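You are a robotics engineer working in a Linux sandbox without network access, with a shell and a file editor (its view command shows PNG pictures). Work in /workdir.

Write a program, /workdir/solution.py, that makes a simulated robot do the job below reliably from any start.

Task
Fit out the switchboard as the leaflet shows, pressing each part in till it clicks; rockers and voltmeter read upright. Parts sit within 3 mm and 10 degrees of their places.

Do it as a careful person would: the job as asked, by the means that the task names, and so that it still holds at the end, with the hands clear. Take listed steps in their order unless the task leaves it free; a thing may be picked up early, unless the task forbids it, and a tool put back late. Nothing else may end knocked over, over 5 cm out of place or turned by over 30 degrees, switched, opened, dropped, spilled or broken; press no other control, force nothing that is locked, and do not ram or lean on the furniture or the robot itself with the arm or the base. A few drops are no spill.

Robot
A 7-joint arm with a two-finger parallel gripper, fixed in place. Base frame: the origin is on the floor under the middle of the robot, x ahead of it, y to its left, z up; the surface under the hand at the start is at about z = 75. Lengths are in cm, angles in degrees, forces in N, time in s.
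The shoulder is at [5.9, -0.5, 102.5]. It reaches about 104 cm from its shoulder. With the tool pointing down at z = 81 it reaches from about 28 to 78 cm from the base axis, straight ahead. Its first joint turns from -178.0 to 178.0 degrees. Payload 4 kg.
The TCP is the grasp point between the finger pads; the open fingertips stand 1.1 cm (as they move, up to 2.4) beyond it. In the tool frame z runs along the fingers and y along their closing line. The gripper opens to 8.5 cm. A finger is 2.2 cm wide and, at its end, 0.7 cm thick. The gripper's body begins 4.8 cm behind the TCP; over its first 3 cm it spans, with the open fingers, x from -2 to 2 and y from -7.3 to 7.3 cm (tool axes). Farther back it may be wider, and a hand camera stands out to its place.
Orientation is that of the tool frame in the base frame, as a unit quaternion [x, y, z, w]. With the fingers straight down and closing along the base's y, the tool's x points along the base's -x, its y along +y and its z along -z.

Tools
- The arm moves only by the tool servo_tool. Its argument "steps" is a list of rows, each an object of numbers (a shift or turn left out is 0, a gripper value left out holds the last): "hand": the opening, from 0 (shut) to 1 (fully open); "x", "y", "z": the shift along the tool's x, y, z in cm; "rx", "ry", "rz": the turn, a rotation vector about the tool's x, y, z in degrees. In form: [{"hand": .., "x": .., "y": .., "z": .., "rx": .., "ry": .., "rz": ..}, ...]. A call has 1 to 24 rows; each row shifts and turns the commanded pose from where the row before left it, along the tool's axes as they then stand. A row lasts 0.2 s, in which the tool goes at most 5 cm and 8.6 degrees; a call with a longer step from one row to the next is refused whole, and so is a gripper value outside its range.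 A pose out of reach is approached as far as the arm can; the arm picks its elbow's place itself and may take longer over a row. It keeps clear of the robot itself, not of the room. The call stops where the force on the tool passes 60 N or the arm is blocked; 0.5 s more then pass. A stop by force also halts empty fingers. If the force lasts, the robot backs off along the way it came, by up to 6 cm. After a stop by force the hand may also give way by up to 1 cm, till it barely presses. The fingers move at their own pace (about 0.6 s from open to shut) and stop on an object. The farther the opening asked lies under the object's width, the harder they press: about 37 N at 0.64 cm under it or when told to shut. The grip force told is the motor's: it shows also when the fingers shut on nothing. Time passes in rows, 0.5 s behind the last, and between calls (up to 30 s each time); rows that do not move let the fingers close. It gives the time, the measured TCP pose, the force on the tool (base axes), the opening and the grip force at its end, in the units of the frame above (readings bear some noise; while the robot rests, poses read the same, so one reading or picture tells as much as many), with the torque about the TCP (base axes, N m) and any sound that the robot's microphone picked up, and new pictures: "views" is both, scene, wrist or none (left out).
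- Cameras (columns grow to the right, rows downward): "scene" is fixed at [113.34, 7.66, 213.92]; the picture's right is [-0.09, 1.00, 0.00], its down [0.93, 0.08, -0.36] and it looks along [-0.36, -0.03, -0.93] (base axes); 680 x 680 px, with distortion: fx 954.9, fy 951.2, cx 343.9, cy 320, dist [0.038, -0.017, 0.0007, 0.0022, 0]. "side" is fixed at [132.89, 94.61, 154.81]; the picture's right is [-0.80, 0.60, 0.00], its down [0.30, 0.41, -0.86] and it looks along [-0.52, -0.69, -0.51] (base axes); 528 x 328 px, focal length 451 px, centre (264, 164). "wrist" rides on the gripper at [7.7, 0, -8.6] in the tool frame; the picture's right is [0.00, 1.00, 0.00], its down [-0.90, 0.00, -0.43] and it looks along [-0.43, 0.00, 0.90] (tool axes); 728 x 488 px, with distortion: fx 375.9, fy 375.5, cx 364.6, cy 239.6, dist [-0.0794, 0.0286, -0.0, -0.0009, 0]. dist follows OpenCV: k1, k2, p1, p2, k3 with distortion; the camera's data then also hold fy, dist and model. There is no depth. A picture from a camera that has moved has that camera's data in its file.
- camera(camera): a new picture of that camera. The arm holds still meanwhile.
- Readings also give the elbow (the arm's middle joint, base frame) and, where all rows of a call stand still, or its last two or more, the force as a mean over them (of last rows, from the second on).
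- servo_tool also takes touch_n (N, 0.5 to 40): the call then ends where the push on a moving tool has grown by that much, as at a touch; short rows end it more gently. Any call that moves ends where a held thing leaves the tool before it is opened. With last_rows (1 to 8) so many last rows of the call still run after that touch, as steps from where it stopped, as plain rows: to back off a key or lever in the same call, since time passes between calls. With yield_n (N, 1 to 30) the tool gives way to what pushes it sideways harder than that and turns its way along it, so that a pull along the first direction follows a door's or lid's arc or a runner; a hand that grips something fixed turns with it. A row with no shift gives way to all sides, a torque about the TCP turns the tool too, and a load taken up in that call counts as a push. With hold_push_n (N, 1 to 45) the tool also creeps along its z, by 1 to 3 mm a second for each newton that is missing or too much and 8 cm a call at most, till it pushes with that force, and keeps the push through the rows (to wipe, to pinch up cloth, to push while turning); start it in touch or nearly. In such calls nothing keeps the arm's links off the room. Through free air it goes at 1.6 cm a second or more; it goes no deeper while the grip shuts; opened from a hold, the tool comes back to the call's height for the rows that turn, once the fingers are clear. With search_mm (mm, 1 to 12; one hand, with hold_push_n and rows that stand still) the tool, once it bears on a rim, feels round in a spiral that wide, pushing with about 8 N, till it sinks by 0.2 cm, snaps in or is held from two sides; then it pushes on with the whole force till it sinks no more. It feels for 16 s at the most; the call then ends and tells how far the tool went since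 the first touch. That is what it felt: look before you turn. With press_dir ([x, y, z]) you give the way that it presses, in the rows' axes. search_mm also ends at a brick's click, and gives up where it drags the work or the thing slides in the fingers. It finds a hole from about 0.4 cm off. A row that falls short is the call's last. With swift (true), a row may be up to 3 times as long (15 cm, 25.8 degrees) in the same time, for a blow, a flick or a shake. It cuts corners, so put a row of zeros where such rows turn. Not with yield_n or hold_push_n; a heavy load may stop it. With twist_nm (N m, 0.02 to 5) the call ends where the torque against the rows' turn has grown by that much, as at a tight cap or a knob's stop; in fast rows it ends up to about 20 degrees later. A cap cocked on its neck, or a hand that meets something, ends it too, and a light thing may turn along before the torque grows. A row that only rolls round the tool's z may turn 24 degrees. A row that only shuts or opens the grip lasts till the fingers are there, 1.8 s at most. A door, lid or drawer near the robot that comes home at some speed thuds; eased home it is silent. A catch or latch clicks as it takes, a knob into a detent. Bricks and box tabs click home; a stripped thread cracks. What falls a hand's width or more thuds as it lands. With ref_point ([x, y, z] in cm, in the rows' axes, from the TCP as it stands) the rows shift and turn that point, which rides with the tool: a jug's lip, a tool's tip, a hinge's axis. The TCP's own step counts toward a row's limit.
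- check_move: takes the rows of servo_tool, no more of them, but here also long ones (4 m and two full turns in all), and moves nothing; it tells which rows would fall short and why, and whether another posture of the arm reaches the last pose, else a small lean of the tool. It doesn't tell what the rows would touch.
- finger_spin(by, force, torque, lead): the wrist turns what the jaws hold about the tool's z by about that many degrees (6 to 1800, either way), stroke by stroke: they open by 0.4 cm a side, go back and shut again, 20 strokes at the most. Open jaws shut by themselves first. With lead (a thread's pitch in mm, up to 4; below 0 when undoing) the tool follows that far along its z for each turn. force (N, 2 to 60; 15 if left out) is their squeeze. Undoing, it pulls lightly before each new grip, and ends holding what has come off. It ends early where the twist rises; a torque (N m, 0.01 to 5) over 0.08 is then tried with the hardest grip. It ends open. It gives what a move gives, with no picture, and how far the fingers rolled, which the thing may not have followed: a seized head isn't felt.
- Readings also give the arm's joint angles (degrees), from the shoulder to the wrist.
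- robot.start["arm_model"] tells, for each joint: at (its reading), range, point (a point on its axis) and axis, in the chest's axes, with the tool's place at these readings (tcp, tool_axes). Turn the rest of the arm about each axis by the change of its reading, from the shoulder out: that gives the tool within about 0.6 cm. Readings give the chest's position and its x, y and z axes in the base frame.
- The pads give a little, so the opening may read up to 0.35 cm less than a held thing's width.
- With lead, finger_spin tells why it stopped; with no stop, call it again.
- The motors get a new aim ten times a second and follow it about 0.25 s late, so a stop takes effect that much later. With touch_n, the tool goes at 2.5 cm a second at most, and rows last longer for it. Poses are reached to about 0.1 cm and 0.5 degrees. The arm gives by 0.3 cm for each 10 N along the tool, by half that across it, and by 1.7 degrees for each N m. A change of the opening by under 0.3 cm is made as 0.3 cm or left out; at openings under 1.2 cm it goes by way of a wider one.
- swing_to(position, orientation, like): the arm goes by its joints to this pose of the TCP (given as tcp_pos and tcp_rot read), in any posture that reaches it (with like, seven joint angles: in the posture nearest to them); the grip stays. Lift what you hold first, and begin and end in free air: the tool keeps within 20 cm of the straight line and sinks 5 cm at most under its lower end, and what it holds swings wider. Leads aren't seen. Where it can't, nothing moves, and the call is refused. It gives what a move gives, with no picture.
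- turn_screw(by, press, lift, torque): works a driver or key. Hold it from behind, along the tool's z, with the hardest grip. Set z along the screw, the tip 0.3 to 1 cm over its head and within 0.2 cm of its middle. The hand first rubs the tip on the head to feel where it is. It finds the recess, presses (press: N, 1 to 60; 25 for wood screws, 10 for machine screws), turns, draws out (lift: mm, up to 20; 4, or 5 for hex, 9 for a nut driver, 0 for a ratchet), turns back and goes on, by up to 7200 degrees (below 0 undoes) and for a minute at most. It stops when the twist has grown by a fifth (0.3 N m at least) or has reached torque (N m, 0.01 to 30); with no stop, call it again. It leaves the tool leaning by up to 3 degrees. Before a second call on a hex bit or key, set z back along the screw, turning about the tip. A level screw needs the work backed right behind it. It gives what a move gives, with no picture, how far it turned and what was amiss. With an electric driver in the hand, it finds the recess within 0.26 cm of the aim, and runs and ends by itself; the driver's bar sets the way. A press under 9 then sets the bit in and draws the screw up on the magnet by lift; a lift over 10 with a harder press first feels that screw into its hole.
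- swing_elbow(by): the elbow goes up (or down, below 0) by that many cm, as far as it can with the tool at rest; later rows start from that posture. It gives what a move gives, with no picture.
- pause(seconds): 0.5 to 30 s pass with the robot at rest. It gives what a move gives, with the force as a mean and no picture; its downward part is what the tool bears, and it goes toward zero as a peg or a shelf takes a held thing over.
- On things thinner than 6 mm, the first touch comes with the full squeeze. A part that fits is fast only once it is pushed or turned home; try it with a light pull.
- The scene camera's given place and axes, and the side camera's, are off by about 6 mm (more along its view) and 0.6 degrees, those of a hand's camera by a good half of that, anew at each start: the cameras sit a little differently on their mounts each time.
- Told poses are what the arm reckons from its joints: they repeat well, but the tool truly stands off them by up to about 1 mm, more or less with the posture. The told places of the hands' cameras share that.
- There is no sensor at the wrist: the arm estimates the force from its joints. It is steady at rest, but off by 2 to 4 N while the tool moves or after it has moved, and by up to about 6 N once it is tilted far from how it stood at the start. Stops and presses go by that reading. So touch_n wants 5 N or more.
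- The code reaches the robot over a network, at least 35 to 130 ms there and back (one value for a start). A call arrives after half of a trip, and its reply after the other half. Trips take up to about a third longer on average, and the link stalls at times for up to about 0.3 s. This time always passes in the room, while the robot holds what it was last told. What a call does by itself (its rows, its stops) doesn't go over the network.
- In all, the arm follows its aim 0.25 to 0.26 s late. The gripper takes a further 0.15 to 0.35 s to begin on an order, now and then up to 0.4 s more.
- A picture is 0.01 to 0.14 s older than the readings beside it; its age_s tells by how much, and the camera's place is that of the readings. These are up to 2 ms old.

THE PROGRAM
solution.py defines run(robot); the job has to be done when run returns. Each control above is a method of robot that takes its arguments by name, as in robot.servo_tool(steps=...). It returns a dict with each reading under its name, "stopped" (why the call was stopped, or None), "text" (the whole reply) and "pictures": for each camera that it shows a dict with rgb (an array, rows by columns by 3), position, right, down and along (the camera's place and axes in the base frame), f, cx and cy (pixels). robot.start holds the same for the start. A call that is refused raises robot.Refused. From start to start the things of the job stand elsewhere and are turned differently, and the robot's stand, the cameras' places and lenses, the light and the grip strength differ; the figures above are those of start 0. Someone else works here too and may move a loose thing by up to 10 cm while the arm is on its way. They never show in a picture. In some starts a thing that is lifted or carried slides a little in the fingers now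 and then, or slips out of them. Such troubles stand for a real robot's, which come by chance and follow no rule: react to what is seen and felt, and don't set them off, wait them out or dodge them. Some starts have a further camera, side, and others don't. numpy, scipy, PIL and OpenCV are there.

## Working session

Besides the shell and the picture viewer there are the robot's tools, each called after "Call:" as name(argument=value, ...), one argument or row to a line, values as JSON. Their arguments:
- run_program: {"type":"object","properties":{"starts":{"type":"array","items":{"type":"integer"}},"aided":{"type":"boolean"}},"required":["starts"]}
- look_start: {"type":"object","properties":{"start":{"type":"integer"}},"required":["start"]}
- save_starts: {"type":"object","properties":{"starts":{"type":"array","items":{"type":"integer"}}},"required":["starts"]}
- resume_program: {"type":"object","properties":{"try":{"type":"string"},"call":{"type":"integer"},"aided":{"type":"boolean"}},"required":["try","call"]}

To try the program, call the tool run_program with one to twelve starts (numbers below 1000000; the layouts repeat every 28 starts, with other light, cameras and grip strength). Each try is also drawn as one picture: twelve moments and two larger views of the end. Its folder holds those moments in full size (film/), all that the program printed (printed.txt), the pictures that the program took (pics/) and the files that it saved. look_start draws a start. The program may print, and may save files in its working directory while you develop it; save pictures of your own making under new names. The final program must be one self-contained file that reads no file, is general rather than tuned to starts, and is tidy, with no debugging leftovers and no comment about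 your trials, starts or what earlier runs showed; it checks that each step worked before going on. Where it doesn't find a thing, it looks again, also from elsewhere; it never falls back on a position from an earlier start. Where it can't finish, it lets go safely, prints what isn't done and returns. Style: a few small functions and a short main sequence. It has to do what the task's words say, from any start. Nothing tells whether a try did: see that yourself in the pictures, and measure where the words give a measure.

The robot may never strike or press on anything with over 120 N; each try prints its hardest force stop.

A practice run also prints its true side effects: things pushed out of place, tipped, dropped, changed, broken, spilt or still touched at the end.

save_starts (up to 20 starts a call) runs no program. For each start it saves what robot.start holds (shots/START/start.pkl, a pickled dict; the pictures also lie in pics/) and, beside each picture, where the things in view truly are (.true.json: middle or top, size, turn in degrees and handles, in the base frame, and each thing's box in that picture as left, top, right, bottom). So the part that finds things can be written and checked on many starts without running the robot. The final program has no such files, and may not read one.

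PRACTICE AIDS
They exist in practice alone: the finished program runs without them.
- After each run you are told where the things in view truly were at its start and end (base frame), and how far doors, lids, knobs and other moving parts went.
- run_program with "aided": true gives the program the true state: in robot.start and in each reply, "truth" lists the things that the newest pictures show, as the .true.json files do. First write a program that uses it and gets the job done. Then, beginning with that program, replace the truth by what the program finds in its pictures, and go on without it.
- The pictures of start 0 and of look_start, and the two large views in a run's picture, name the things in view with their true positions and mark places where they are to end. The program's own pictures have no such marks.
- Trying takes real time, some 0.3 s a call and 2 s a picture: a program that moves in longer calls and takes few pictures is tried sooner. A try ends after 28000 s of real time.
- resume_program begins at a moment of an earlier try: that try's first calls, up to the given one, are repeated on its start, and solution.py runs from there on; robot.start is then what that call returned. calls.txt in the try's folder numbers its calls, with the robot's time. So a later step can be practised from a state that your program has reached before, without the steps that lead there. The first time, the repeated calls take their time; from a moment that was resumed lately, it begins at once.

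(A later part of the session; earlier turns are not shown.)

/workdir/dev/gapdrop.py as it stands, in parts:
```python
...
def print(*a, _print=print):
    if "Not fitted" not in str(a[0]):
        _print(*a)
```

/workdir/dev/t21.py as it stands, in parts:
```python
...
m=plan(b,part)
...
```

Call:
run_program(
  starts=[168,169,170,171,172,173,174,175,176,177,178,179],
)

```text
start 168: the program ran to its end; ended at 645 s after 430 calls; force stops 0; side effects: none; picture: runs/041_start168/film.png
truly, at the start (base frame, cm): switchboard case middle [63.0, 2.5, 77.3], turned -7.0 degrees; round voltmeter middle [61.1, -27.0, 77.4], turned -101.0 degrees; black power outlet middle [59.6, -34.7, 77.4], turned -148.0 degrees; red outlet cap middle [69.7, -18.0, 76.8], turned -98.0 degrees; green rocker middle [52.4, -24.8, 77.1], turned -107.0 degrees; white rocker middle [50.9, -30.2, 77.1], turned 79.0 degrees; blue rocker middle [51.7, -13.9, 76.8], turned 110.0 degrees; red rocker middle [61.9, -19.2, 77.1], turned -153.0 degrees; yellow rocker middle [47.4, -35.1, 77.1], turned 88.0 degrees; orange breaker middle [57.3, 34.8, 77.5], turned 90.0 degrees; orange breaker middle [57.3, 26.0, 77.5], turned 90.0 degrees; red breaker middle [57.3, 21.6, 77.5], turned 90.0 degrees; red breaker middle [57.3, 39.2, 77.5], turned 90.0 degrees; blue breaker middle [57.3, 30.4, 77.5], turned 90.0 degrees; clear breaker cover middle [48.8, 30.4, 77.3], turned 90.0 degrees; switchboard leaflet middle [32.3, -1.3, 88.3], turned 92.0 degrees
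truly, at the end (base frame, cm): switchboard case middle [63.0, 2.5, 77.3], turned -7.0 degrees; round voltmeter middle [58.9, 9.8, 78.8], turned -7.0 degrees; black power outlet middle [68.8, 8.6, 78.8], turned -104.0 degrees; red outlet cap middle [68.8, 8.6, 80.4], turned -87.0 degrees; green rocker middle [54.3, 3.9, 78.9], turned -7.0 degrees; white rocker middle [58.7, 3.4, 78.9], turned -7.0 degrees; blue rocker middle [63.1, 2.9, 78.9], turned -7.0 degrees; red rocker middle [67.4, 2.3, 78.9], turned -7.0 degrees; yellow rocker middle [71.8, 1.8, 78.9], turned -7.0 degrees; orange breaker middle [53.5, -2.8, 79.2], turned -7.0 degrees; orange breaker middle [57.9, -3.3, 79.2], turned -7.0 degrees; red breaker middle [62.2, -3.9, 79.2], turned -8.0 degrees; red breaker middle [66.6, -4.4, 79.2], turned -7.0 degrees; blue breaker middle [71.0, -4.9, 79.2], turned -7.0 degrees; clear breaker cover middle [62.2, -3.9, 80.4], turned -7.0 degrees; rocker board middle [59.3, -27.8, 75.4], turned 86.0 degrees
All parts are fitted.

start 169: the program ran to its end; ended at 701 s after 459 calls; force stops 0; side effects: none; picture: runs/041_start169/film.png
truly, at the start (base frame, cm): switchboard case middle [59.0, -12.6, 77.3], turned 170.0 degrees; round voltmeter middle [45.7, -49.8, 77.4], turned 90.0 degrees; black power outlet middle [59.2, -37.1, 77.4], turned -5.0 degrees; red outlet cap middle [52.2, -40.6, 76.8], turned -143.0 degrees; green rocker middle [49.7, -29.8, 77.1], turned 67.0 degrees; white rocker middle [56.2, -46.4, 77.1], turned 176.0 degrees; blue rocker middle [60.8, -49.1, 77.1], turned -11.0 degrees; red rocker middle [72.8, -32.0, 76.6], turned 0.0 degrees; yellow rocker middle [63.4, -29.6, 77.1], turned -108.0 degrees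; orange breaker middle [58.5, 20.4, 77.5], turned 90.0 degrees; orange breaker middle [58.5, 11.6, 77.5], turned 90.0 degrees; red breaker middle [58.5, 7.2, 77.5], turned 90.0 degrees; red breaker middle [58.5, 24.8, 77.5], turned 90.0 degrees; blue breaker middle [58.5, 16.0, 77.5], turned 90.0 degrees; clear breaker cover middle [46.2, 22.6, 77.3], turned -75.0 degrees; breaker board middle [58.5, 16.0, 76.2], turned 90.0 degrees
truly, at the end (base frame, cm): switchboard case middle [59.0, -12.6, 77.3], turned 170.0 degrees; round voltmeter middle [62.7, -20.2, 78.8], turned 170.0 degrees; black power outlet middle [52.9, -18.4, 78.8], turned -6.0 degrees; red outlet cap middle [52.9, -18.4, 80.4], turned -124.0 degrees; green rocker middle [67.6, -14.6, 78.9], turned 170.0 degrees; white rocker middle [63.3, -13.8, 78.9], turned 169.0 degrees; blue rocker middle [58.9, -13.0, 78.9], turned 170.0 degrees; red rocker middle [54.6, -12.2, 78.9], turned 169.0 degrees; yellow rocker middle [50.3, -11.4, 78.9], turned 169.0 degrees; orange breaker middle [64.5, -7.1, 79.2], turned 170.0 degrees; orange breaker middle [68.8, -7.9, 79.2], turned 169.0 degrees; red breaker middle [60.2, -6.3, 79.2], turned 169.0 degrees; red breaker middle [55.8, -5.5, 79.2], turned 170.0 degrees; blue breaker middle [51.5, -4.7, 79.2], turned 170.0 degrees; clear breaker cover middle [60.2, -6.3, 80.4], turned 170.0 degrees; breaker board middle [58.4, 16.0, 76.2], turned 90.0 degrees
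All parts are fitted.

start 170: the program ran to its end; ended at 685 s after 447 calls; force stops 0; side effects: none; picture: runs/041_start170/film.png
truly, at the start (base frame, cm): switchboard case middle [50.7, -53.1, 77.3], turned 45.0 degrees; round voltmeter middle [16.4, -68.3, 77.4], turned -172.0 degrees; black power outlet middle [30.7, -70.0, 77.4], turned 55.0 degrees; red outlet cap middle [40.2, -71.2, 76.8], turned 138.0 degrees; green rocker middle [25.2, -60.4, 77.1], turned 46.0 degrees; white rocker middle [21.8, -75.8, 77.1], turned 116.0 degrees; blue rocker middle [19.7, -62.3, 77.1], turned -123.0 degrees; red rocker middle [34.3, -62.3, 77.1], turned 1.0 degrees; yellow rocker middle [28.5, -51.0, 76.6], turned 74.0 degrees; orange breaker middle [69.7, -26.4, 77.5], turned 46.0 degrees; orange breaker middle [63.6, -32.7, 77.5], turned 46.0 degrees; red breaker middle [60.5, -35.8, 77.5], turned 46.0 degrees; red breaker middle [72.8, -23.2, 77.5], turned 46.0 degrees; blue breaker middle [66.6, -29.5, 77.5], turned 46.0 degrees; clear breaker cover middle [61.0, -17.3, 77.3], turned -102.0 degrees; switchboard leaflet middle [25.8, -32.0, 88.3], turned 45.0 degrees
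truly, at the end (base frame, cm): switchboard case middle [50.7, -53.1, 77.3], turned 45.0 degrees; round voltmeter middle [42.4, -51.8, 78.8], turned 45.0 degrees; black power outlet middle [49.4, -44.7, 78.8], turned 76.0 degrees; red outlet cap middle [49.4, -44.7, 80.4], turned 155.0 degrees; green rocker middle [44.3, -59.0, 78.9], turned 45.0 degrees; white rocker middle [47.4, -55.9, 78.9], turned 45.0 degrees; blue rocker middle [50.5, -52.8, 78.9], turned 45.0 degrees; red rocker middle [53.6, -49.7, 78.9], turned 45.0 degrees; yellow rocker middle [56.7, -46.5, 78.9], turned 45.0 degrees; orange breaker middle [49.1, -63.8, 79.2], turned 45.0 degrees; orange breaker middle [52.2, -60.7, 79.2], turned 45.0 degrees; red breaker middle [55.3, -57.6, 79.2], turned 44.0 degrees; red breaker middle [58.4, -54.4, 79.2], turned 45.0 degrees; blue breaker middle [61.5, -51.3, 79.2], turned 45.0 degrees; clear breaker cover middle [55.3, -57.6, 80.4], turned -135.0 degrees; rocker board middle [28.6, -69.7, 75.4], turned 46.0 degrees
All parts are fitted.

start 171: the program ran to its end; ended at 649 s after 434 calls; force stops 0; side effects: none; picture: runs/041_start171/film.png
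truly, at the start (base frame, cm): switchboard case middle [51.6, -48.5, 77.3], turned 45.0 degrees; round voltmeter middle [26.2, -62.9, 77.4], turned 45.0 degrees; black power outlet middle [19.6, -54.7, 77.4], turned 114.0 degrees; red outlet cap middle [31.1, -55.4, 76.8], turned -35.0 degrees; green rocker middle [25.5, -52.3, 77.5], turned 45.0 degrees; white rocker middle [21.2, -67.9, 77.5], turned 45.0 degrees; blue rocker middle [29.1, -43.2, 76.2], turned -176.0 degrees; red rocker middle [38.2, -61.8, 77.1], turned 178.0 degrees; yellow rocker middle [16.9, -61.7, 77.1], turned -178.0 degrees; orange breaker middle [68.3, -19.3, 77.5], turned 45.0 degrees; orange breaker middle [62.1, -25.5, 77.5], turned 45.0 degrees; red breaker middle [58.9, -28.6, 77.5], turned 45.0 degrees; red breaker middle [71.5, -16.2, 77.5], turned 45.0 degrees; blue breaker middle [65.2, -22.4, 77.5], turned 45.0 degrees; clear breaker cover middle [59.2, -16.3, 77.3], turned 45.0 degrees; breaker board middle [65.2, -22.4, 76.2], turned 45.0 degrees
truly, at the end (base frame, cm): switchboard case middle [51.7, -48.6, 77.3], turned 45.0 degrees; round voltmeter middle [43.3, -47.3, 78.8], turned 45.0 degrees; black power outlet middle [50.3, -40.2, 78.8], turned 147.0 degrees; red outlet cap middle [50.3, -40.2, 80.4], turned 177.0 degrees; green rocker middle [45.2, -54.5, 78.9], turned 46.0 degrees; white rocker middle [48.3, -51.4, 78.9], turned 45.0 degrees; blue rocker middle [51.4, -48.3, 78.9], turned 45.0 degrees; red rocker middle [54.5, -45.1, 78.9], turned 45.0 degrees; yellow rocker middle [57.6, -42.0, 78.9], turned 45.0 degrees; orange breaker middle [50.0, -59.3, 79.2], turned 45.0 degrees; orange breaker middle [53.1, -56.2, 79.2], turned 45.0 degrees; red breaker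 middle [59.3, -49.9, 79.2], turned 45.0 degrees; red breaker middle [56.2, -53.1, 79.2], turned 45.0 degrees; blue breaker middle [62.4, -46.8, 79.2], turned 45.0 degrees; clear breaker cover middle [56.2, -53.1, 80.4], turned -135.0 degrees; rocker board middle [26.5, -63.3, 75.4], turned 45.0 degrees
cap: it slipped out
All parts are fitted.

start 172: the program ran to its end; ended at 715 s after 497 calls; force stops 0; side effects: none; picture: runs/041_start172/film.png
truly, at the start (base frame, cm): switchboard case middle [61.0, -2.5, 77.3], turned 90.0 degrees; round voltmeter middle [58.0, -31.0, 77.4], turned 90.0 degrees; black power outlet middle [63.5, -21.4, 77.4], turned 89.0 degrees; red outlet cap middle [69.9, -19.2, 76.8], turned -150.0 degrees; green rocker middle [50.0, -24.0, 77.5], turned 90.0 degrees; white rocker middle [58.8, -25.4, 77.1], turned -5.0 degrees; blue rocker middle [69.6, -25.3, 77.1], turned 72.0 degrees; red rocker middle [47.2, -15.0, 76.2], turned 163.0 degrees; yellow rocker middle [59.6, -37.7, 77.1], turned 133.0 degrees; orange breaker middle [58.1, 29.2, 77.5], turned 90.0 degrees; orange breaker middle [58.2, 20.4, 77.5], turned 90.0 degrees; red breaker middle [58.2, 16.0, 77.5], turned 90.0 degrees; red breaker middle [58.1, 33.6, 77.5], turned 90.0 degrees; blue breaker middle [58.2, 24.8, 77.5], turned 90.0 degrees; clear breaker cover middle [52.2, 24.7, 77.3], turned 95.0 degrees; switchboard leaflet middle [32.5, 3.6, 88.3], turned 88.0 degrees
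truly, at the end (base frame, cm): switchboard case middle [61.0, -2.5, 77.3], turned 90.0 degrees; round voltmeter middle [54.2, -7.5, 78.8], turned 90.0 degrees; black power outlet middle [54.2, 2.5, 78.8], turned 104.0 degrees; red outlet cap middle [54.2, 2.5, 80.4], turned -104.0 degrees; green rocker middle [60.6, -11.3, 78.9], turned 90.0 degrees; white rocker middle [60.6, -6.9, 78.9], turned 90.0 degrees; blue rocker middle [60.6, -2.5, 78.9], turned 90.0 degrees; red rocker middle [60.6, 1.9, 78.9], turned 90.0 degrees; yellow rocker middle [60.6, 6.3, 78.9], turned 90.0 degrees; orange breaker middle [67.4, -6.9, 79.2], turned 90.0 degrees; orange breaker middle [67.4, -11.3, 79.2], turned 90.0 degrees; red breaker middle [67.4, -2.5, 79.2], turned 90.0 degrees; red breaker middle [67.4, 1.9, 79.2], turned 90.0 degrees; blue breaker middle [67.4, 6.3, 79.2], turned 89.0 degrees; clear breaker cover middle [67.4, -2.5, 80.4], turned -90.0 degrees; breaker board middle [58.1, 24.9, 76.2], turned 90.0 degrees
All parts are fitted.

start 173: the program ran to its end; ended at 954 s after 606 calls; force stops 0; side effects: none; picture: runs/041_start173/film.png
truly, at the start (base frame, cm): switchboard case middle [49.5, -51.8, 77.3], turned -33.0 degrees; round voltmeter middle [7.9, -61.9, 76.7], turned 69.0 degrees; black power outlet middle [26.7, -75.5, 77.4], turned 48.0 degrees; red outlet cap middle [41.1, -68.4, 76.8], turned 120.0 degrees; green rocker middle [24.8, -48.6, 76.5], turned 97.0 degrees; white rocker middle [34.7, -66.0, 77.1], turned -131.0 degrees; blue rocker middle [21.5, -63.9, 77.1], turned -22.0 degrees; red rocker middle [33.8, -58.6, 76.8], turned 21.0 degrees; yellow rocker middle [19.3, -71.2, 77.1], turned 73.0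 degrees; orange breaker middle [66.3, -22.9, 77.5], turned 45.0 degrees; orange breaker middle [60.1, -29.1, 77.5], turned 45.0 degrees; red breaker middle [56.9, -32.2, 77.5], turned 45.0 degrees; red breaker middle [69.5, -19.9, 77.5], turned 45.0 degrees; blue breaker middle [63.2, -26.0, 77.5], turned 45.0 degrees; clear breaker cover middle [60.5, -17.1, 77.3], turned -125.0 degrees; breaker board middle [63.2, -26.0, 76.2], turned 45.0 degrees
truly, at the end (base frame, cm): switchboard case middle [49.5, -51.8, 77.3], turned -33.0 degrees; round voltmeter middle [49.0, -43.4, 78.8], turned -33.0 degrees; black power outlet middle [57.4, -48.8, 78.8], turned 71.0 degrees; red outlet cap middle [57.4, -48.8, 80.4], turned 136.0 degrees; green rocker middle [42.3, -46.7, 78.9], turned -33.0 degrees; white rocker middle [46.0, -49.1, 78.9], turned -33.0 degrees; blue rocker middle [49.7, -51.5, 78.9], turned -33.0 degrees; red rocker middle [53.4, -53.9, 78.9], turned -33.0 degrees; yellow rocker middle [57.1, -56.3, 78.9], turned -33.0 degrees; orange breaker middle [38.6, -52.4, 79.2], turned -33.0 degrees; orange breaker middle [42.3, -54.8, 79.2], turned -33.0 degrees; red breaker middle [49.7, -59.6, 79.2], turned -33.0 degrees; red breaker middle [46.0, -57.2, 79.2], turned -33.0 degrees; blue breaker middle [53.4, -62.0, 79.2], turned -33.0 degrees; clear breaker cover middle [46.0, -57.2, 80.4], turned 147.0 degrees; rocker board middle [24.2, -67.8, 75.4], turned 48.0 degrees
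yellow rocker: it did not click
blue breaker: it did not click
All parts are fitted.

start 174: the program ran to its end; ended at 711 s after 491 calls; force stops 0; side effects: none; picture: runs/041_start174/film.png
truly, at the start (base frame, cm): switchboard case middle [61.8, 8.3, 77.3], turned 87.0 degrees; round voltmeter middle [56.7, -7.3, 76.7], turned 52.0 degrees; black power outlet middle [63.6, -6.9, 76.7], turned -157.0 degrees; red outlet cap middle [65.8, -14.7, 76.8], turned 9.0 degrees; green rocker middle [51.1, -7.7, 76.6], turned 86.0 degrees; white rocker middle [58.9, -26.4, 77.1], turned 108.0 degrees; blue rocker middle [52.0, -20.7, 77.1], turned 167.0 degrees; red rocker middle [44.5, -17.7, 76.6], turned -180.0 degrees; yellow rocker middle [52.1, -30.6, 77.1], turned -55.0 degrees; orange breaker middle [58.5, 40.4, 77.5], turned 90.0 degrees; orange breaker middle [58.5, 31.6, 77.5], turned 90.0 degrees; red breaker middle [58.5, 27.2, 77.5], turned 90.0 degrees; red breaker middle [58.5, 44.8, 77.5], turned 90.0 degrees; blue breaker middle [58.5, 36.0, 77.5], turned 90.0 degrees; clear breaker cover middle [46.0, 38.4, 77.1], turned 89.0 degrees; switchboard leaflet middle [32.4, 12.2, 88.3], turned 93.0 degrees
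truly, at the end (base frame, cm): switchboard case middle [61.8, 8.3, 77.3], turned 87.0 degrees; round voltmeter middle [54.8, 3.7, 78.8], turned 87.0 degrees; black power outlet middle [55.3, 13.7, 78.8], turned -164.0 degrees; red outlet cap middle [55.3, 13.7, 80.4], turned 45.0 degrees; green rocker middle [61.0, -0.4, 78.9], turned 87.0 degrees; white rocker middle [61.2, 4.0, 78.9], turned 87.0 degrees; blue rocker middle [61.4, 8.4, 78.9], turned 87.0 degrees; red rocker middle [61.6, 12.8, 78.9], turned 87.0 degrees; yellow rocker middle [61.9, 17.1, 78.9], turned 88.0 degrees; orange breaker middle [67.8, -0.8, 79.2], turned 87.0 degrees; orange breaker middle [68.0, 3.6, 79.2], turned 87.0 degrees; red breaker middle [68.2, 8.0, 79.2], turned 87.0 degrees; red breaker middle [68.4, 12.4, 79.2], turned 87.0 degrees; blue breaker middle [68.6, 16.8, 79.2], turned 87.0 degrees; clear breaker cover middle [68.2, 8.0, 80.4], turned 87.0 degrees; breaker board middle [58.5, 35.8, 76.2], turned 90.0 degrees
All parts are fitted.

start 175: the program ran to its end; ended at 879 s after 551 calls; force stops 0; side effects: none; picture: runs/041_start175/film.png
truly, at the start (base frame, cm): switchboard case middle [63.0, -7.7, 77.3], turned 88.0 degrees; round voltmeter middle [66.4, -24.7, 77.4], turned -156.0 degrees; black power outlet middle [49.0, -40.5, 77.4], turned -27.0 degrees; red outlet cap middle [72.4, -24.9, 76.8], turned 133.0 degrees; green rocker middle [48.6, -26.0, 77.1], turned 5.0 degrees; white rocker middle [55.5, -42.1, 77.1], turned 43.0 degrees; blue rocker middle [51.2, -35.1, 77.5], turned 88.0 degrees; red rocker middle [59.7, -25.5, 77.1], turned -146.0 degrees; yellow rocker middle [57.8, -33.5, 77.1], turned 5.0 degrees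; orange breaker middle [58.1, 23.3, 77.5], turned 90.0 degrees; orange breaker middle [58.1, 14.5, 77.5], turned 90.0 degrees; red breaker middle [58.1, 10.1, 77.5], turned 90.0 degrees; red breaker middle [58.1, 27.7, 77.5], turned 90.0 degrees; blue breaker middle [58.1, 18.9, 77.5], turned 90.0 degrees; clear breaker cover middle [49.9, 26.5, 77.3], turned 75.0 degrees; switchboard leaflet middle [31.9, -8.7, 88.3], turned 88.0 degrees
truly, at the end (base frame, cm): switchboard case middle [63.0, -7.7, 77.3], turned 88.0 degrees; round voltmeter middle [56.0, -12.5, 78.8], turned 89.0 degrees; black power outlet middle [56.4, -2.5, 78.8], turned 13.0 degrees; red outlet cap middle [56.4, -2.5, 80.4], turned 160.0 degrees; green rocker middle [62.3, -16.5, 78.9], turned 88.0 degrees; white rocker middle [62.4, -12.1, 78.9], turned 88.0 degrees; blue rocker middle [62.6, -7.7, 78.9], turned 88.0 degrees; red rocker middle [62.8, -3.3, 78.9], turned 88.0 degrees; yellow rocker middle [62.9, 1.1, 78.9], turned 88.0 degrees; orange breaker middle [69.2, -12.4, 79.2], turned 88.0 degrees; orange breaker middle [69.1, -16.8, 79.2], turned 88.0 degrees; red breaker middle [69.4, -8.0, 79.2], turned 88.0 degrees; red breaker middle [69.6, -3.6, 79.2], turned 88.0 degrees; blue breaker middle [69.7, 0.8, 79.2], turned 88.0 degrees; clear breaker cover middle [69.4, -8.0, 80.4], turned -92.0 degrees; breaker board middle [57.3, 18.1, 76.2], turned 90.0 degrees
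blue breaker: it slipped out
blue breaker: it did not click
blue breaker: it has moved
All parts are fitted.

start 176: the program ran to its end; ended at 654 s after 432 calls; force stops 0; side effects: none; picture: runs/041_start176/film.png
truly, at the start (base frame, cm): switchboard case middle [63.0, 3.4, 77.3], turned -180.0 degrees; round voltmeter middle [58.5, -25.1, 77.4], turned -68.0 degrees; black power outlet middle [70.4, -21.4, 77.4], turned 88.0 degrees; red outlet cap middle [51.8, -26.0, 76.8], turned -156.0 degrees; green rocker middle [46.1, -17.8, 77.1], turned 131.0 degrees; white rocker middle [56.2, -34.0, 77.5], turned 86.0 degrees; blue rocker middle [45.5, -10.6, 76.2], turned 162.0 degrees; red rocker middle [64.6, -15.8, 77.1], turned 14.0 degrees; yellow rocker middle [56.3, -17.1, 77.1], turned 13.0 degrees; orange breaker middle [57.3, 35.5, 77.5], turned 88.0 degrees; orange breaker middle [57.0, 26.8, 77.5], turned 88.0 degrees; red breaker middle [56.9, 22.4, 77.5], turned 88.0 degrees; red breaker middle [57.4, 39.9, 77.5], turned 88.0 degrees; blue breaker middle [57.1, 31.1, 77.5], turned 88.0 degrees; clear breaker cover middle [45.0, 39.1, 77.3], turned -118.0 degrees; switchboard leaflet middle [31.5, 2.5, 88.3], turned 90.0 degrees
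truly, at the end (base frame, cm): switchboard case middle [63.0, 3.4, 77.3], turned -180.0 degrees; round voltmeter middle [68.0, -3.4, 78.8], turned 180.0 degrees; black power outlet middle [58.0, -3.4, 78.8], turned 109.0 degrees; red outlet cap middle [58.0, -3.4, 80.4], turned -128.0 degrees; green rocker middle [71.8, 3.1, 78.9], turned -180.0 degrees; white rocker middle [67.4, 3.0, 78.9], turned -180.0 degrees; blue rocker middle [63.0, 3.0, 78.9], turned -179.0 degrees; red rocker middle [58.6, 3.0, 78.9], turned -180.0 degrees; yellow rocker middle [54.2, 2.9, 78.9], turned -180.0 degrees; orange breaker middle [67.3, 9.8, 79.2], turned -180.0 degrees; orange breaker middle [71.7, 9.9, 79.2], turned -180.0 degrees; red breaker middle [62.9, 9.8, 79.2], turned -180.0 degrees; red breaker middle [58.5, 9.8, 79.2], turned -179.0 degrees; blue breaker middle [54.1, 9.7, 79.2], turned -179.0 degrees; clear breaker cover middle [62.9, 9.8, 80.4], turned -180.0 degrees; breaker board middle [56.9, 31.1, 76.2], turned 88.0 degrees
All parts are fitted.

start 177: the program ran to its end; ended at 684 s after 464 calls; force stops 0; side effects: none; picture: runs/041_start177/film.png
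truly, at the start (base frame, cm): switchboard case middle [60.8, 4.8, 77.3], turned 90.0 degrees; round voltmeter middle [58.0, -26.0, 77.4], turned 90.0 degrees; black power outlet middle [52.6, -10.9, 76.7], turned 1.0 degrees; red outlet cap middle [52.6, -25.8, 76.8], turned -152.0 degrees; green rocker middle [50.0, -19.0, 77.5], turned 90.0 degrees; white rocker middle [60.6, -19.4, 77.1], turned -160.0 degrees; blue rocker middle [46.6, -26.1, 77.1], turned 93.0 degrees; red rocker middle [69.9, -15.6, 77.1], turned -20.0 degrees; yellow rocker middle [46.1, -33.6, 77.1], turned -124.0 degrees; orange breaker middle [58.5, 35.4, 77.5], turned 90.0 degrees; orange breaker middle [58.5, 26.6, 77.5], turned 90.0 degrees; red breaker middle [58.5, 22.2, 77.5], turned 90.0 degrees; red breaker middle [58.5, 39.8, 77.5], turned 90.0 degrees; blue breaker middle [58.5, 31.0, 77.5], turned 90.0 degrees; clear breaker cover middle [44.7, 26.9, 76.9], turned 93.0 degrees; switchboard leaflet middle [31.1, -7.4, 88.3], turned 89.0 degrees
truly, at the end (base frame, cm): switchboard case middle [60.8, 4.8, 77.3], turned 90.0 degrees; round voltmeter middle [54.0, -0.2, 78.8], turned 90.0 degrees; black power outlet middle [54.0, 9.8, 78.8], turned 32.0 degrees; red outlet cap middle [54.0, 9.8, 80.4], turned -108.0 degrees; green rocker middle [60.4, -4.0, 78.9], turned 90.0 degrees; white rocker middle [60.4, 0.4, 78.9], turned 90.0 degrees; blue rocker middle [60.4, 4.8, 78.9], turned 90.0 degrees; red rocker middle [60.4, 9.2, 78.9], turned 90.0 degrees; yellow rocker middle [60.4, 13.6, 78.9], turned 90.0 degrees; orange breaker middle [67.2, 0.4, 79.2], turned 90.0 degrees; orange breaker middle [67.2, -4.0, 79.2], turned 90.0 degrees; red breaker middle [67.2, 4.8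, 79.2], turned 90.0 degrees; red breaker middle [67.2, 9.2, 79.2], turned 90.0 degrees; blue breaker middle [67.2, 13.6, 79.2], turned 91.0 degrees; clear breaker cover middle [67.2, 4.8, 80.4], turned 90.0 degrees; breaker board middle [58.4, 31.0, 76.2], turned 90.0 degrees
truly, parts that move: trolling motor tiller turns from -35 (shut) to 35 (open) degrees: -35 at the start, -35 to -35 on the way, -35 at the end
All parts are fitted.

start 178: the program ran to its end; ended at 720 s after 483 calls; force stops 0; side effects: none; picture: runs/041_start178/film.png
truly, at the start (base frame, cm): switchboard case middle [58.3, -12.1, 77.3], turned 90.0 degrees; round voltmeter middle [70.8, -30.6, 77.4], turned 136.0 degrees; black power outlet middle [45.9, -40.3, 77.4], turned -125.0 degrees; red outlet cap middle [58.5, -35.3, 76.8], turned -47.0 degrees; green rocker middle [48.0, -33.7, 77.1], turned 128.0 degrees; white rocker middle [51.2, -47.3, 77.1], turned -137.0 degrees; blue rocker middle [43.7, -49.8, 76.5], turned 179.0 degrees; red rocker middle [49.7, -27.5, 76.5], turned 90.0 degrees; yellow rocker middle [58.1, -43.0, 77.1], turned -64.0 degrees; orange breaker middle [57.6, 20.4, 77.5], turned 88.0 degrees; orange breaker middle [57.3, 11.6, 77.5], turned 88.0 degrees; red breaker middle [57.2, 7.2, 77.5], turned 88.0 degrees; red breaker middle [57.8, 24.8, 77.5], turned 88.0 degrees; blue breaker middle [57.5, 16.0, 77.5], turned 88.0 degrees; clear breaker cover middle [49.0, 16.2, 77.3], turned 88.0 degrees; switchboard leaflet middle [31.7, -11.6, 88.3], turned 89.0 degrees
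truly, at the end (base frame, cm): switchboard case middle [58.3, -12.1, 77.3], turned 90.0 degrees; round voltmeter middle [51.6, -17.2, 78.8], turned 90.0 degrees; black power outlet middle [51.5, -7.2, 78.8], turned -97.0 degrees; red outlet cap middle [51.5, -7.2, 80.4], turned -26.0 degrees; green rocker middle [58.0, -20.9, 78.9], turned 90.0 degrees; white rocker middle [58.0, -16.5, 78.9], turned 91.0 degrees; blue rocker middle [57.9, -12.1, 78.9], turned 90.0 degrees; red rocker middle [57.9, -7.7, 78.9], turned 90.0 degrees; yellow rocker middle [57.9, -3.3, 78.9], turned 90.0 degrees; orange breaker middle [64.8, -16.5, 79.2], turned 90.0 degrees; orange breaker middle [64.8, -20.9, 79.2], turned 90.0 degrees; red breaker middle [64.7, -7.7, 79.2], turned 90.0 degrees; red breaker middle [64.7, -12.1, 79.2], turned 91.0 degrees; blue breaker middle [64.7, -3.3, 79.2], turned 90.0 degrees; clear breaker cover middle [64.7, -12.1, 80.4], turned -90.0 degrees; switchboard leaflet middle [31.7, -11.6, 88.3], turned 89.0 degrees
red rocker: it could not be set down there
All parts are fitted.

start 179: the program ran to its end; ended at 807 s after 536 calls; force stops 0; side effects: none; picture: runs/041_start179/film.png
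truly, at the start (base frame, cm): switchboard case middle [62.4, -6.6, 77.3], turned 89.0 degrees; round voltmeter middle [59.5, -34.5, 77.4], turned -128.0 degrees; black power outlet middle [67.2, -29.7, 77.4], turned 97.0 degrees; red outlet cap middle [61.5, -23.1, 76.4], turned 93.0 degrees; green rocker middle [45.7, -22.9, 76.8], turned 131.0 degrees; white rocker middle [69.2, -24.6, 77.1], turned -69.0 degrees; blue rocker middle [46.6, -38.0, 77.1], turned -27.0 degrees; red rocker middle [57.9, -29.0, 77.5], turned 91.0 degrees; yellow rocker middle [54.1, -45.1, 77.1], turned -86.0 degrees; orange breaker middle [57.4, 25.3, 77.5], turned 90.0 degrees; orange breaker middle [57.3, 16.5, 77.5], turned 90.0 degrees; red breaker middle [57.3, 12.1, 77.5], turned 90.0 degrees; red breaker middle [57.4, 29.7, 77.5], turned 90.0 degrees; blue breaker middle [57.3, 20.9, 77.5], turned 90.0 degrees; clear breaker cover middle [49.7, 22.5, 77.3], turned -80.0 degrees; breaker board middle [57.3, 20.9, 76.2], turned 90.0 degrees
truly, at the end (base frame, cm): switchboard case middle [62.4, -6.6, 77.3], turned 89.0 degrees; round voltmeter middle [55.5, -11.5, 78.8], turned 89.0 degrees; black power outlet middle [55.6, -1.5, 78.8], turned 156.0 degrees; red outlet cap middle [55.6, -1.5, 80.4], turned 180.0 degrees; green rocker middle [61.9, -15.4, 78.9], turned 89.0 degrees; white rocker middle [61.9, -11.0, 78.9], turned 89.0 degrees; blue rocker middle [62.0, -6.6, 78.9], turned 89.0 degrees; red rocker middle [62.0, -2.2, 78.9], turned 90.0 degrees; yellow rocker middle [62.1, 2.2, 78.9], turned 90.0 degrees; orange breaker middle [68.7, -11.1, 79.2], turned 89.0 degrees; orange breaker middle [68.7, -15.5, 79.2], turned 89.0 degrees; red breaker middle [68.8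, -2.3, 79.2], turned 89.0 degrees; red breaker middle [68.8, -6.7, 79.2], turned 89.0 degrees; blue breaker middle [68.9, 2.1, 79.2], turned 89.0 degrees; clear breaker cover middle [63.2, 7.8, 77.6], turned 179.0 degrees; breaker board middle [57.3, 20.8, 76.2], turned 90.0 degrees
white rocker: it has moved
cover: it slipped out
cover: there is no way to take it
cover: there is no way to take it
cover: there is no way to take it
cover: there is no way to take it
cover: there is no way to take it
cover: there is no way to take it
Not fitted: cover
```

```bash
cd /workdir && python - <<'EOF'
import cv2,glob,numpy as np
fs=sorted(glob.glob('/workdir/runs/041_start179/pics/*.png')); print([f.split('/')[-1] for f in fs[-32:]])
ims=[cv2.resize(cv2.imread(f),(546,366)) for f in fs[-4:]]
cv2.imwrite('/tmp/m.png',np.vstack([np.hstack(ims[:2]),np.hstack(ims[2:])]))
EOF
grep camera runs/041_start179/calls.txt | tail -32 | tr '\n' ';'; cat dev/t21.py
```

```text
['511_wrist.png', '513_wrist.png', '515_wrist.png', '517_wrist.png', '519_wrist.png', '521_wrist.png', '523_wrist.png', '525_wrist.png', '527_wrist.png', '529_wrist.png', '531_wrist.png', '533_wrist.png', '538_wrist.png', '540_wrist.png', '542_wrist.png', '544_wrist.png', '548_wrist.png', '550_wrist.png', '552_wrist.png', '554_wrist.png', '558_wrist.png', '560_wrist.png', '562_wrist.png', '565_wrist.png', '569_wrist.png', '571_wrist.png', '573_wrist.png', '575_wrist.png', '579_wrist.png', '581_wrist.png', '583_wrist.png', '585_wrist.png']
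461 694.2 s camera;463 695.9 s camera;465 699.1 s camera;467 700.9 s camera;469 702.8 s camera;471 704.6 s camera;473 707.2 s camera;475 709.0 s camera;477 712.0 s camera;479 714.2 s camera;481 716.5 s camera;483 718.6 s camera;487 727.9 s camera;489 730.0 s camera;491 732.6 s camera;493 734.7 s camera;497 744.1 s camera;499 746.3 s camera;501 748.6 s camera;503 750.7 s camera;507 760.0 s camera;509 762.1 s camera;511 764.4 s camera;513 766.6 s camera;517 776.2 s camera;519 778.3 s camera;521 780.7 s camera;523 782.8 s camera;527 792.1 s camera;529 794.2 s camera;531 796.6 s camera;533 798.7 s camera;# t21.py LOGRUN FINALRUN PARTIDX PIC1 PIC2 X Y : rebuild a bench for a final-build run, plan, and write /tmp/x.py
exec(open('/workdir/dev/lg.py').read())
import glob,json,time
from PIL import Image
logrun,run,n,p1,p2,x,y=sys.argv[1:8]; n=int(n)
L,P=openlog(logrun)
k=[i for i,e in enumerate(L) if e['part']==n and e['tag']=='hover'][0]
b=mkb(L[k]); part=b.parts[n]
def pic(p):
    j=json.load(open(p+'.json')); j['rgb']=np.array(Image.open(p+'.png').convert('RGB')); return j
cam=pose([7.7,0,-8.6],np.column_stack([[0,1,0],[-0.9026,0,-0.4305],[-0.4305,0,0.9026]]))
fs=sorted(glob.glob(f'/workdir/runs/{run}/pics/*_wrist.png'))
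vs=[View(pic(f[:-4])) for f in fs[1:5]+[f'/workdir/runs/{run}/pics/{p}_wrist.png' for p in (p1,p2)]]
for v in vs: hide_robot(v,'wrist',v.told@inv(cam),8.5,None)
case,mount=calibrate(vs[:4],b.case)
for v in vs: v.camera=v.told@mount
b.move_case(case)
if part.kind=='breaker': b.slots.append(part.where)
part.where=None; part.setbacks=1
print([p.name for p in update_parts(b,vs[4:],np.array([float(x),float(y),76]),22,part)])
print(part.where[2,:3], part.centre, apply(inv(b.case),part.centre))
m=plan(b,part)
if m:
    t=part.where@m.hold
    print('rough',m.rough,'w',m.width,'tilt',tilt_of(t),'lowest tip',apply(t,hand_points(round(m.width,1)))[:,2].min(),'part top',apply(part.where,part.corners)[:,2].max())
data=dict(case=b.case,leaflet=b.leaflet,holder=b.holder,boards=b.boards,spots=b.spots,slots=b.slots,parts=[(p.where,p.readable,p.seated) for p in b.parts],mounts={'wrist':mount})
open('/tmp/x.py','w').write(f'''
DATA = pickle.loads({pickle.dumps(data)!r})
def _run(robot):
    arm, bench = Arm(robot), Bench(leaflet_parts(), DATA["case"], DATA["leaflet"], DATA["holder"], DATA["boards"], DATA["spots"], DATA["slots"])
    arm.mounts.update(DATA["mounts"])
    for p, (p.where, p.readable, p.seated) in zip(bench.parts, DATA["parts"]): pass
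    for part in [p for p in bench.parts if not p.seated][:1]:
        part.setbacks = 1
        print(part.name, install(arm, bench, part))
    arm.follow([lifted(arm.tool, PANEL + 16)])
''')
```

View /tmp/m.png

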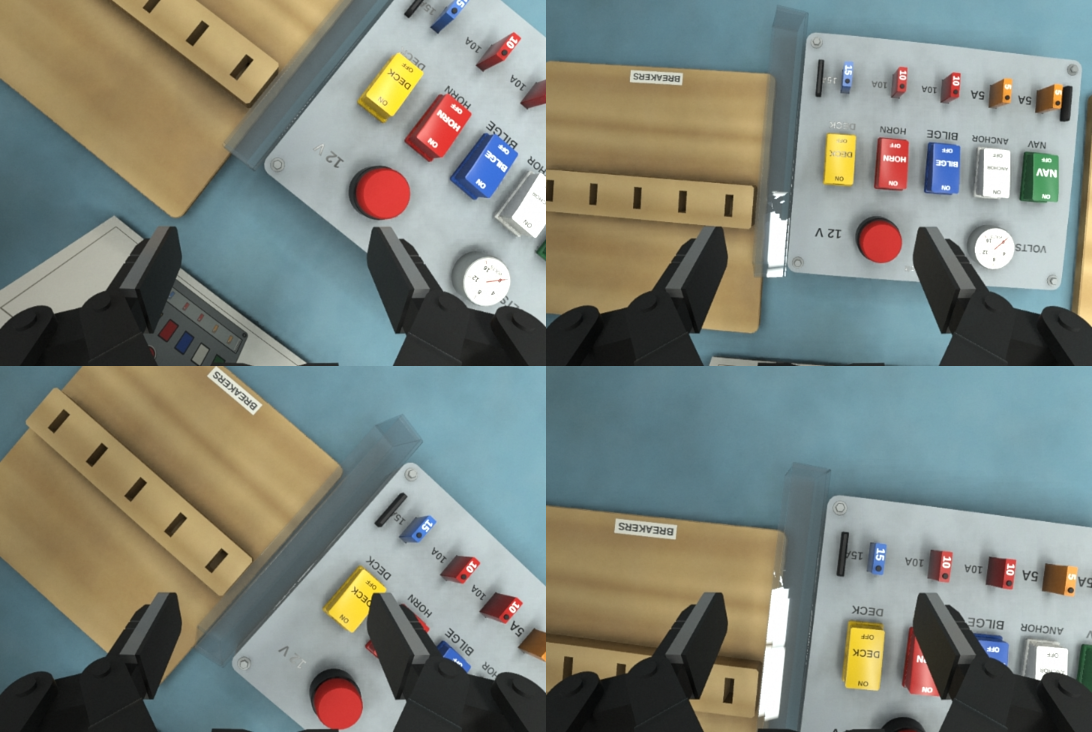

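```bash
cd /workdir && sed -n '118,330p' src/d_find.py
```

```text
@lru_cache(maxsize=None)
def looks(kind):
    """A part's turns, and how it looks from afar in each: 6 cm square, its head's paint and its black apart."""
    part, spins = one_of(kind), range(0, 360, 24) if kind in ("rocker", "breaker") else [0]
    heights = np.linspace(1, -1, 64 if len(spins) > 1 else 160)
    turns = [facing(turn(Z, 137.5 * k) @ [math.sqrt(1 - z * z), 0, z]) @ turn(Z, spin)
             for k, z in enumerate(heights) for spin in spins]
    middle, images = part.pieces[-1][1].mean(0), []
    for R in turns:
        image = np.zeros((144, 144, 3), np.uint8)
        for paint, corners in back_to_front(part.pieces[-1:] if kind == "breaker" else part.pieces, 1000 * R[2, 2]):
            cells = (((corners - middle) @ R.T)[:, :2] * 24 + 71.5).round().astype(np.int32)
            cv2.fillConvexPoly(image, cv2.convexHull(cells), (0, 255, 0) if paint == "black" else (255, 0, 0))
        images.append(cv2.resize(image, (36, 36), interpolation=cv2.INTER_AREA)[..., :2].transpose(2, 0, 1).ravel())
    return np.array(turns), np.array(images, np.float32), middle


def attitudes(view, part, spot, floor):
    """A few unlike poses in which the part would look as the picture does at the spot; one stands and one lies."""
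    turns, images, middle = looks(part.kind)
    frame = pose(spot, facing(unit(view.eye - spot)))
    points = grid(frame, 9, 9, 1 / 6)
    seen = sample(view.free, view.project(points))
    paints = np.stack([2 * view.shown(paint, points) - seen for paint in (part.pieces[-1][0], "black")])
    scores = np.lib.stride_tricks.sliding_window_view(paints, (2, 36, 36)).reshape(19 * 19, -1) @ images.T
    telling = (1, 2) if part.kind in ("rocker", "breaker") else (2,)
    ranked, kept = np.argsort(-scores.max(0)), []
    resting = [ranked[(frame[2, :3] @ turns[ranked] @ np.transpose(ups)).max(1) > 0.94][0] for ups in ([Z], part.lying)]
    for k in [*resting, *ranked[:60]]:
        R = frame[:3, :3] @ turns[k]
        if len(kept) < 6 and all(max(angle(R[:, i], T[:3, i]) for i in telling) > 30 for T in kept):
            row, column = divmod(scores[:, k].argmax(), 19)
            T = pose(apply(frame, [(column - 9) / 6, (row - 9) / 6, 0]) - R @ middle, R)
            ray = view.eye - T[:3, 3]
            kept.append(shifted(T, ray * (floor - apply(T, part.corners)[:, 2].min()) / ray[2]))
    return kept


def likeness(views, part, T):
    """The support for a pose. The ends of the long cover count as much as its sides, and chrome is excused."""
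    whole = support(views, part.pieces, T)
    if part.kind == "cover":
        return (whole + support(views, part.pieces + [(None, slab(21, 7, 0, 2.9))], T)) / 2
    return whole + 0.04 * (part.kind == "voltmeter")


def settle(bench, views, part, T, reaches=(9, 7, 5, 4, 3, 2)):
    """The part's pose refined from T. It has to rest on something, and on the flat it does so squarely."""
    if T[2, 2] > 0.9999 and bench.in_hole(part, T):
        fit = best_fit(views, part.head, [T], ANY_WAY[:, :2], reaches)
        faint = part.name in ("blue breaker", "cover") or (part.name == "orange breaker" and bench.in_seat(part, T))
        return Fit(fit.score + 0.27 * faint, fit.pose)
    T = refine(views, part.pieces, T, ANY_WAY, reaches)
    up = T[:3, :3] @ max([Z, -Z] + part.lying, key=lambda up: T[2, :3] @ up)
    fits = [Fit(0, T)]
    if angle(up, Z) < 20:
        pivot = pose(apply(T, part.pieces[-1][1].mean(0)))
        square, ray = pivot @ pose(axes=facing(up).T) @ inv(pivot) @ T, np.mean([view.eye for view in views], 0) - T[:3, 3]
        rises = bench.landings(part, square)
        may_lean = len(rises) > 1 or bench.in_hole(part, shifted(T, -0.4 * Z))
        fits = [Fit(-0.2 * (not may_lean or angle(up, Z) < 5), T)]
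        fits += [Fit(0.1, refine(views, part.pieces, shifted(square, rise * ray / ray[2]), ON_TABLE, reaches[-3:])) for rise in rises]
    return best(Fit(bonus + 0.04 * T[2, 2] + likeness(views, part, T) - bench.unrest(part, T), T) for bonus, T in fits)


def cover_sightings(bench, views, part, points, allowed):
    seen = sum(sample(view.free, view.project(points)) for view in views)
    chart = allowed * sum(view.shown("clear", points) for view in views) / np.maximum(seen, 1)
    for T in matches(chart, points, COVER_STENCIL, range(0, 180, 4), 2):
        leanings = [T @ pose([x, 0, -0.7], turn(X, roll)) @ pose([0, 0, -1.4]) for roll in (0, -16, 16) for x in (0, -1.2, 1.2)]
        yield best(settle(bench, views, part, guess, (12, 9, 6, 4, 3, 2)) for guess in leanings)


def top_colour(views, T):
    top = apply(T, face((-0.2, -0.9, 1.85), (0.2, 0.2, 1.85)))
    r, g, b = np.median(np.vstack([sample(view.rgb, view.project(top)) for view in views]), axis=0)
    return "blue" if b > r else "red" if g - b < 0.3 * (r - b) else "orange"


def holder_sightings(bench, views, part):
    """Fits of the breakers of this colour that stand in the holder or loosely in this one's seat, found by their buttons."""
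    for slot in [bench.holder @ pose([k * PITCH, 0, -0.15]) for k in range(-2, 3)] + [shifted(bench.seat(part), 0.2 * Z)]:
        showing = [view for view in views if in_sight([view], slot[:3, 3])]
        if not showing:
            continue
        points = grid(slot @ pose(BUTTON[2] * Z), 2.4, 3.2, 0.05)
        specks = [cv2.morphologyEx(view.shown("dark", points), cv2.MORPH_TOPHAT, np.ones((13, 13))) for view in showing]
        guesses = [pose(button, slot[:3, :3]) @ spin @ pose(-BUTTON) for spin in (np.eye(4), HALF_TURN)
                   for depth, button in peaks(cv2.blur(np.min(specks, 0), (7, 7)), points, 2, 0.3) if depth > 0.35]
        fit = best(settle(bench, showing, part, T, (3, 2, 2)) for T in guesses if norm(T[:3, 3] - slot[:3, 3]) < 1)
        if fit.score and top_colour(showing, fit.pose) == part.pieces[-1][0]:
            yield fit


def twins(part):
    """The half turns after which a part looks much the same."""
    middle = pose(part.pieces[-1][1].mean(0) * Z)
    axes = {"rocker": [Z], "breaker": [X, Y, Z], "cap": [X]}.get(part.kind, [])
    return [middle @ pose(axes=turn(axis, 180)) @ inv(middle) for axis in axes]


def patch_sightings(bench, views, part, view, points, allowed):
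    """Fits at the patches of the part's paint in one picture."""
    for paint in ["white", "black"] if part.kind == "voltmeter" else [part.pieces[-1][0]]:
        chart = view.shown(paint, points) * allowed
        chart = cv2.blur(chart, (4, 4) if part.kind == "breaker" else (7, 7)) - 1.3 * cv2.blur(chart, (45, 45))
        for share, spot in peaks(chart, points, 9 if paint == "black" else 5, 2.8):
            if share > 0.15 and (part.setbacks or part.kind != "breaker" or not bench.in_holder(spot)):
                spot = bench.landfall(view.eye, spot, 0.7 if part.kind == "breaker" else 1.7)
                fit = best(settle(bench, views, part, T) for T in attitudes(view, part, spot, bench.floor(spot[None], 0)[0]))
                yield best([fit] + [settle(bench, views, part, fit.pose @ twin, (5, 4, 3, 2)) for twin in twins(part)])


def sightings(bench, views, part, centre, size, on_case=False):
    """Fits of whatever looks like the part within a square round the centre."""
    size, floor = size + 24 * (part.kind == "cover"), PANEL if on_case else BOARD_TOP
    points = grid(pose([*centre[:2], floor + 1.7]), size, size, 0.25)
    if on_case:
        yield settle(bench, views, part, bench.seat(part), (4, 3, 2))
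    if part.kind == "breaker":
        yield from holder_sightings(bench, views, part)
    if part.kind == "cover":
        yield from cover_sightings(bench, views, part, points, bench.unexplained(views[0], points, on_case))
    else:
        for view in views[:1 + part.setbacks]:
            yield from patch_sightings(bench, views, part, view, points, bench.unexplained(view, points, on_case))


def in_sight(views, point):
    return all(sample(view.free, view.project(point + slab(3, 3, 0))).min() > 0.9 for view in views)


def update_parts(bench, views, centre, size, wanted=None, on_case=False):
    """Check the loose parts in sight and search for those that are missing, no two in one place.

    Returns the parts that were seen.
    """
    claims, seen = [], []
    for part in bench.parts:
        if not views or part.seated or not (part is wanted or part.where is None or in_sight(views, part.centre)):
            continue
        fits = [] if part.where is None else [settle(bench, views, part, part.where, (5, 4, 3, 2))]
        if best(fits).score < 0.6 or (part is wanted and (part.setbacks or part.kind != "breaker")):
            fits += sightings(bench, views, part, centre, size, on_case and part is wanted)
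        doubtful = part.misses + [other.centre for other in bench.parts if other.seated and part.kind != "cover"]
        doubtful += [slot[:3, 3] for slot in bench.slots if part.name == "orange breaker"]    # bare wood is orange in there
        for score, T in fits:
            middle = apply(T, part.middle)
            score -= 0.18 * any(norm((spot - middle)[:2]) < 2.2 for spot in doubtful)
            stayed = part.where is not None and norm(middle - part.centre) < 1.5
            needed = 0.4 if stayed else 0.5 if part is wanted else 0.55
            if Room(bench.leaflet_blocks(), 0).clearance(middle[None]) < 1.2:    # it may be a picture of the part
                needed = 0.75
            if score > needed and any(in_sight([view], middle) for view in views):
                claims.append((score + 0.1 * stayed + 0.01 * (part is wanted), part, T))
    for _, part, T in sorted(claims, key=lambda claim: -claim[0]):
        if part not in seen and all(norm(apply(T, part.middle) - other.centre) > 2.3 for other in seen):
            part.where = T
            seen.append(part)
    for other in bench.others(None):
        if not other.seated and other not in seen and any(norm(other.centre - part.centre) < 2.3 for part in seen):
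            other.where = None
    return seen


def needle_turn(views, T):
    """How far the voltmeter's dial is turned from T, by a line along its red needle; None if that does not show."""
    def redness(view, points):
        return sample(view.rgb, view.project(apply(T, points))) @ [1, -1, 0]

    def slant(band):
        weights = np.maximum(band - (band.min(0) + band.max(0)) / 2, 0) + 1e-9
        crest = np.arange(len(band)) @ weights / weights.sum(0)
        return math.degrees(math.atan(np.polyfit(np.arange(len(crest)), crest, 1, w=weights.max(0))[0]))

    turns = np.arange(-180, 180, 2)
    rays = np.array([[turn(Z, NEEDLE + a) @ [r, 0, 1.23] for r in np.linspace(0.5, 1.25, 8)] for a in turns])
    red = np.mean([redness(view, rays) for view in views], axis=(0, 2))
    red, rough = red - np.median(red), turns[red.argmax()]
    if red.max() < max(0.015, 2 * red[abs(wrap(turns - rough)) > 30].max()):
        return None
    band = grid(pose(axes=turn(Z, NEEDLE + rough)) @ pose([0.65, 0, 1.23]), 1.1, 0.7, 0.04)
    return rough + np.mean([slant(redness(view, band)) for view in views])


def lettering_turn(views, T):
    """0 or 180: a rocker's name stands just below its middle, with a blank above; None if that does not show."""
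    ink = np.zeros(2)
    for view in views:
        bands = [view.project(grid(T @ pose([0, y, 1.27 + 0.13 * y]), 1.7, 0.6, 0.05)) for y in (-0.45, 0.45)]
        if min(sample(view.free, band).min() for band in bands) > 0.9:
            ink += [abs(np.diff(sample(view.rgb, band).mean(2), axis=1)).mean() for band in bands]
    return 180 * ink.argmax() if ink.max() > 1.6 * ink.min() + 0.002 else None


def button_turn(views, T):
    """0 or 180: the end of a breaker at which its dark button shows."""
    ends = [apply(T @ spin, BUTTON + disc(0.2, 0)) for spin in (np.eye(4), HALF_TURN)]
    return 180 * np.argmax([sum(view.shown("dark", end).mean() for view in views) for end in ends])


def read_way_up(views, part):
    """Turn the part's pose to the way that its face reads, if that matters and can be seen."""
    reader = {"voltmeter": needle_turn, "rocker": lettering_turn, "breaker": button_turn}.get(part.kind)
    facing_us = [view for view in views if angle(view.eye - part.centre, part.where[:3, 2]) < 50]
    spin = 0 if reader is None else reader(facing_us, part.where) if facing_us else None
    part.readable = spin is not None
    if spin:
        part.where = part.where @ pose(axes=turn(Z, spin))
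        if part.kind == "rocker":
            part.where = refine(views, part.pieces, part.where, UPRIGHT if part.where[2, 2] > 0.999 else ANY_WAY, (4, 3, 2))
```

```bash
cd /workdir && for f in $(grep -l "^cover" runs/*/printed.txt); do echo "$f: $(grep -E '^cover|Not fitted|All parts|FAILED' $f | uniq -c | tr -s ' \n' ' ' | cut -c1-150)"; done | tail -22; ls -d runs/*_start{11,39,67,95,123,151} 2>/dev/null | tr '\n' ' '; cat runs/04[01]*/printed.txt runs/03[02]*/printed.txt runs/028*/printed.txt | grep "slipped" | sed 's/.* \(rocker\|breaker\)/\1/' | sort | uniq -c
```

```text
runs/009_start5/printed.txt:  2 cover: it did not click 5 cover: there is no way to take it 1 cover: it did not click 2 cover: there is no way to take it 1 Not fitted: cover 
runs/015_start17/printed.txt:  8 cover: there is no way to take it 1 Not fitted: cover 
runs/016_start17/printed.txt:  1 cover True 
runs/018_start30/printed.txt:  1 cover: it slipped out 3 cover: it did not click 1 cover: it slipped out 2 cover: it did not click 1 Not fitted: cover 
runs/021_start30/printed.txt:  1 cover True 
runs/022_start56/printed.txt:  1 FAILED voltmeter 1 FAILED blue rocker 1 FAILED orange breaker 1 FAILED red breaker 6 cover: the grip is 2.8 cm wide 1 FAILED cover 1 Not fitted: vo
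runs/022_start60/printed.txt:  1 FAILED cap 1 FAILED orange breaker 1 cover: it was not found 1 cover: it has moved 2 cover: it was not found 2 cover: it has moved 1 FAILED cover 1
runs/022_start63/printed.txt:  1 FAILED orange breaker 5 cover: it did not click 1 FAILED cover 1 Not fitted: orange breaker, cover 
runs/022_start73/printed.txt:  1 FAILED orange breaker 1 FAILED red breaker 5 cover: the grip is 2.8 cm wide 1 cover: it was not found 1 FAILED cover 1 Not fitted: orange breaker, 
runs/022_start82/printed.txt:  1 FAILED cap 1 FAILED blue rocker 1 cover: it has moved 1 cover: the grip is 2.5 cm wide 1 cover: it has moved 1 cover: it was not found 1 cover: the
runs/032_start145/printed.txt:  1 cover: it slipped out 1 All parts are fitted. 
runs/041_start179/printed.txt:  1 cover: it slipped out 6 cover: there is no way to take it 1 Not fitted: cover 
runs/006_start11 runs/009_start11 runs/010_start11 runs/011_start11 runs/015_start11 runs/023_start95 runs/028_start123 runs/032_start151       6 breaker: it slipped out
      1 cap: it slipped out
      2 cover: it slipped out
      5 rocker: it slipped out
      3 voltmeter: it slipped out
```

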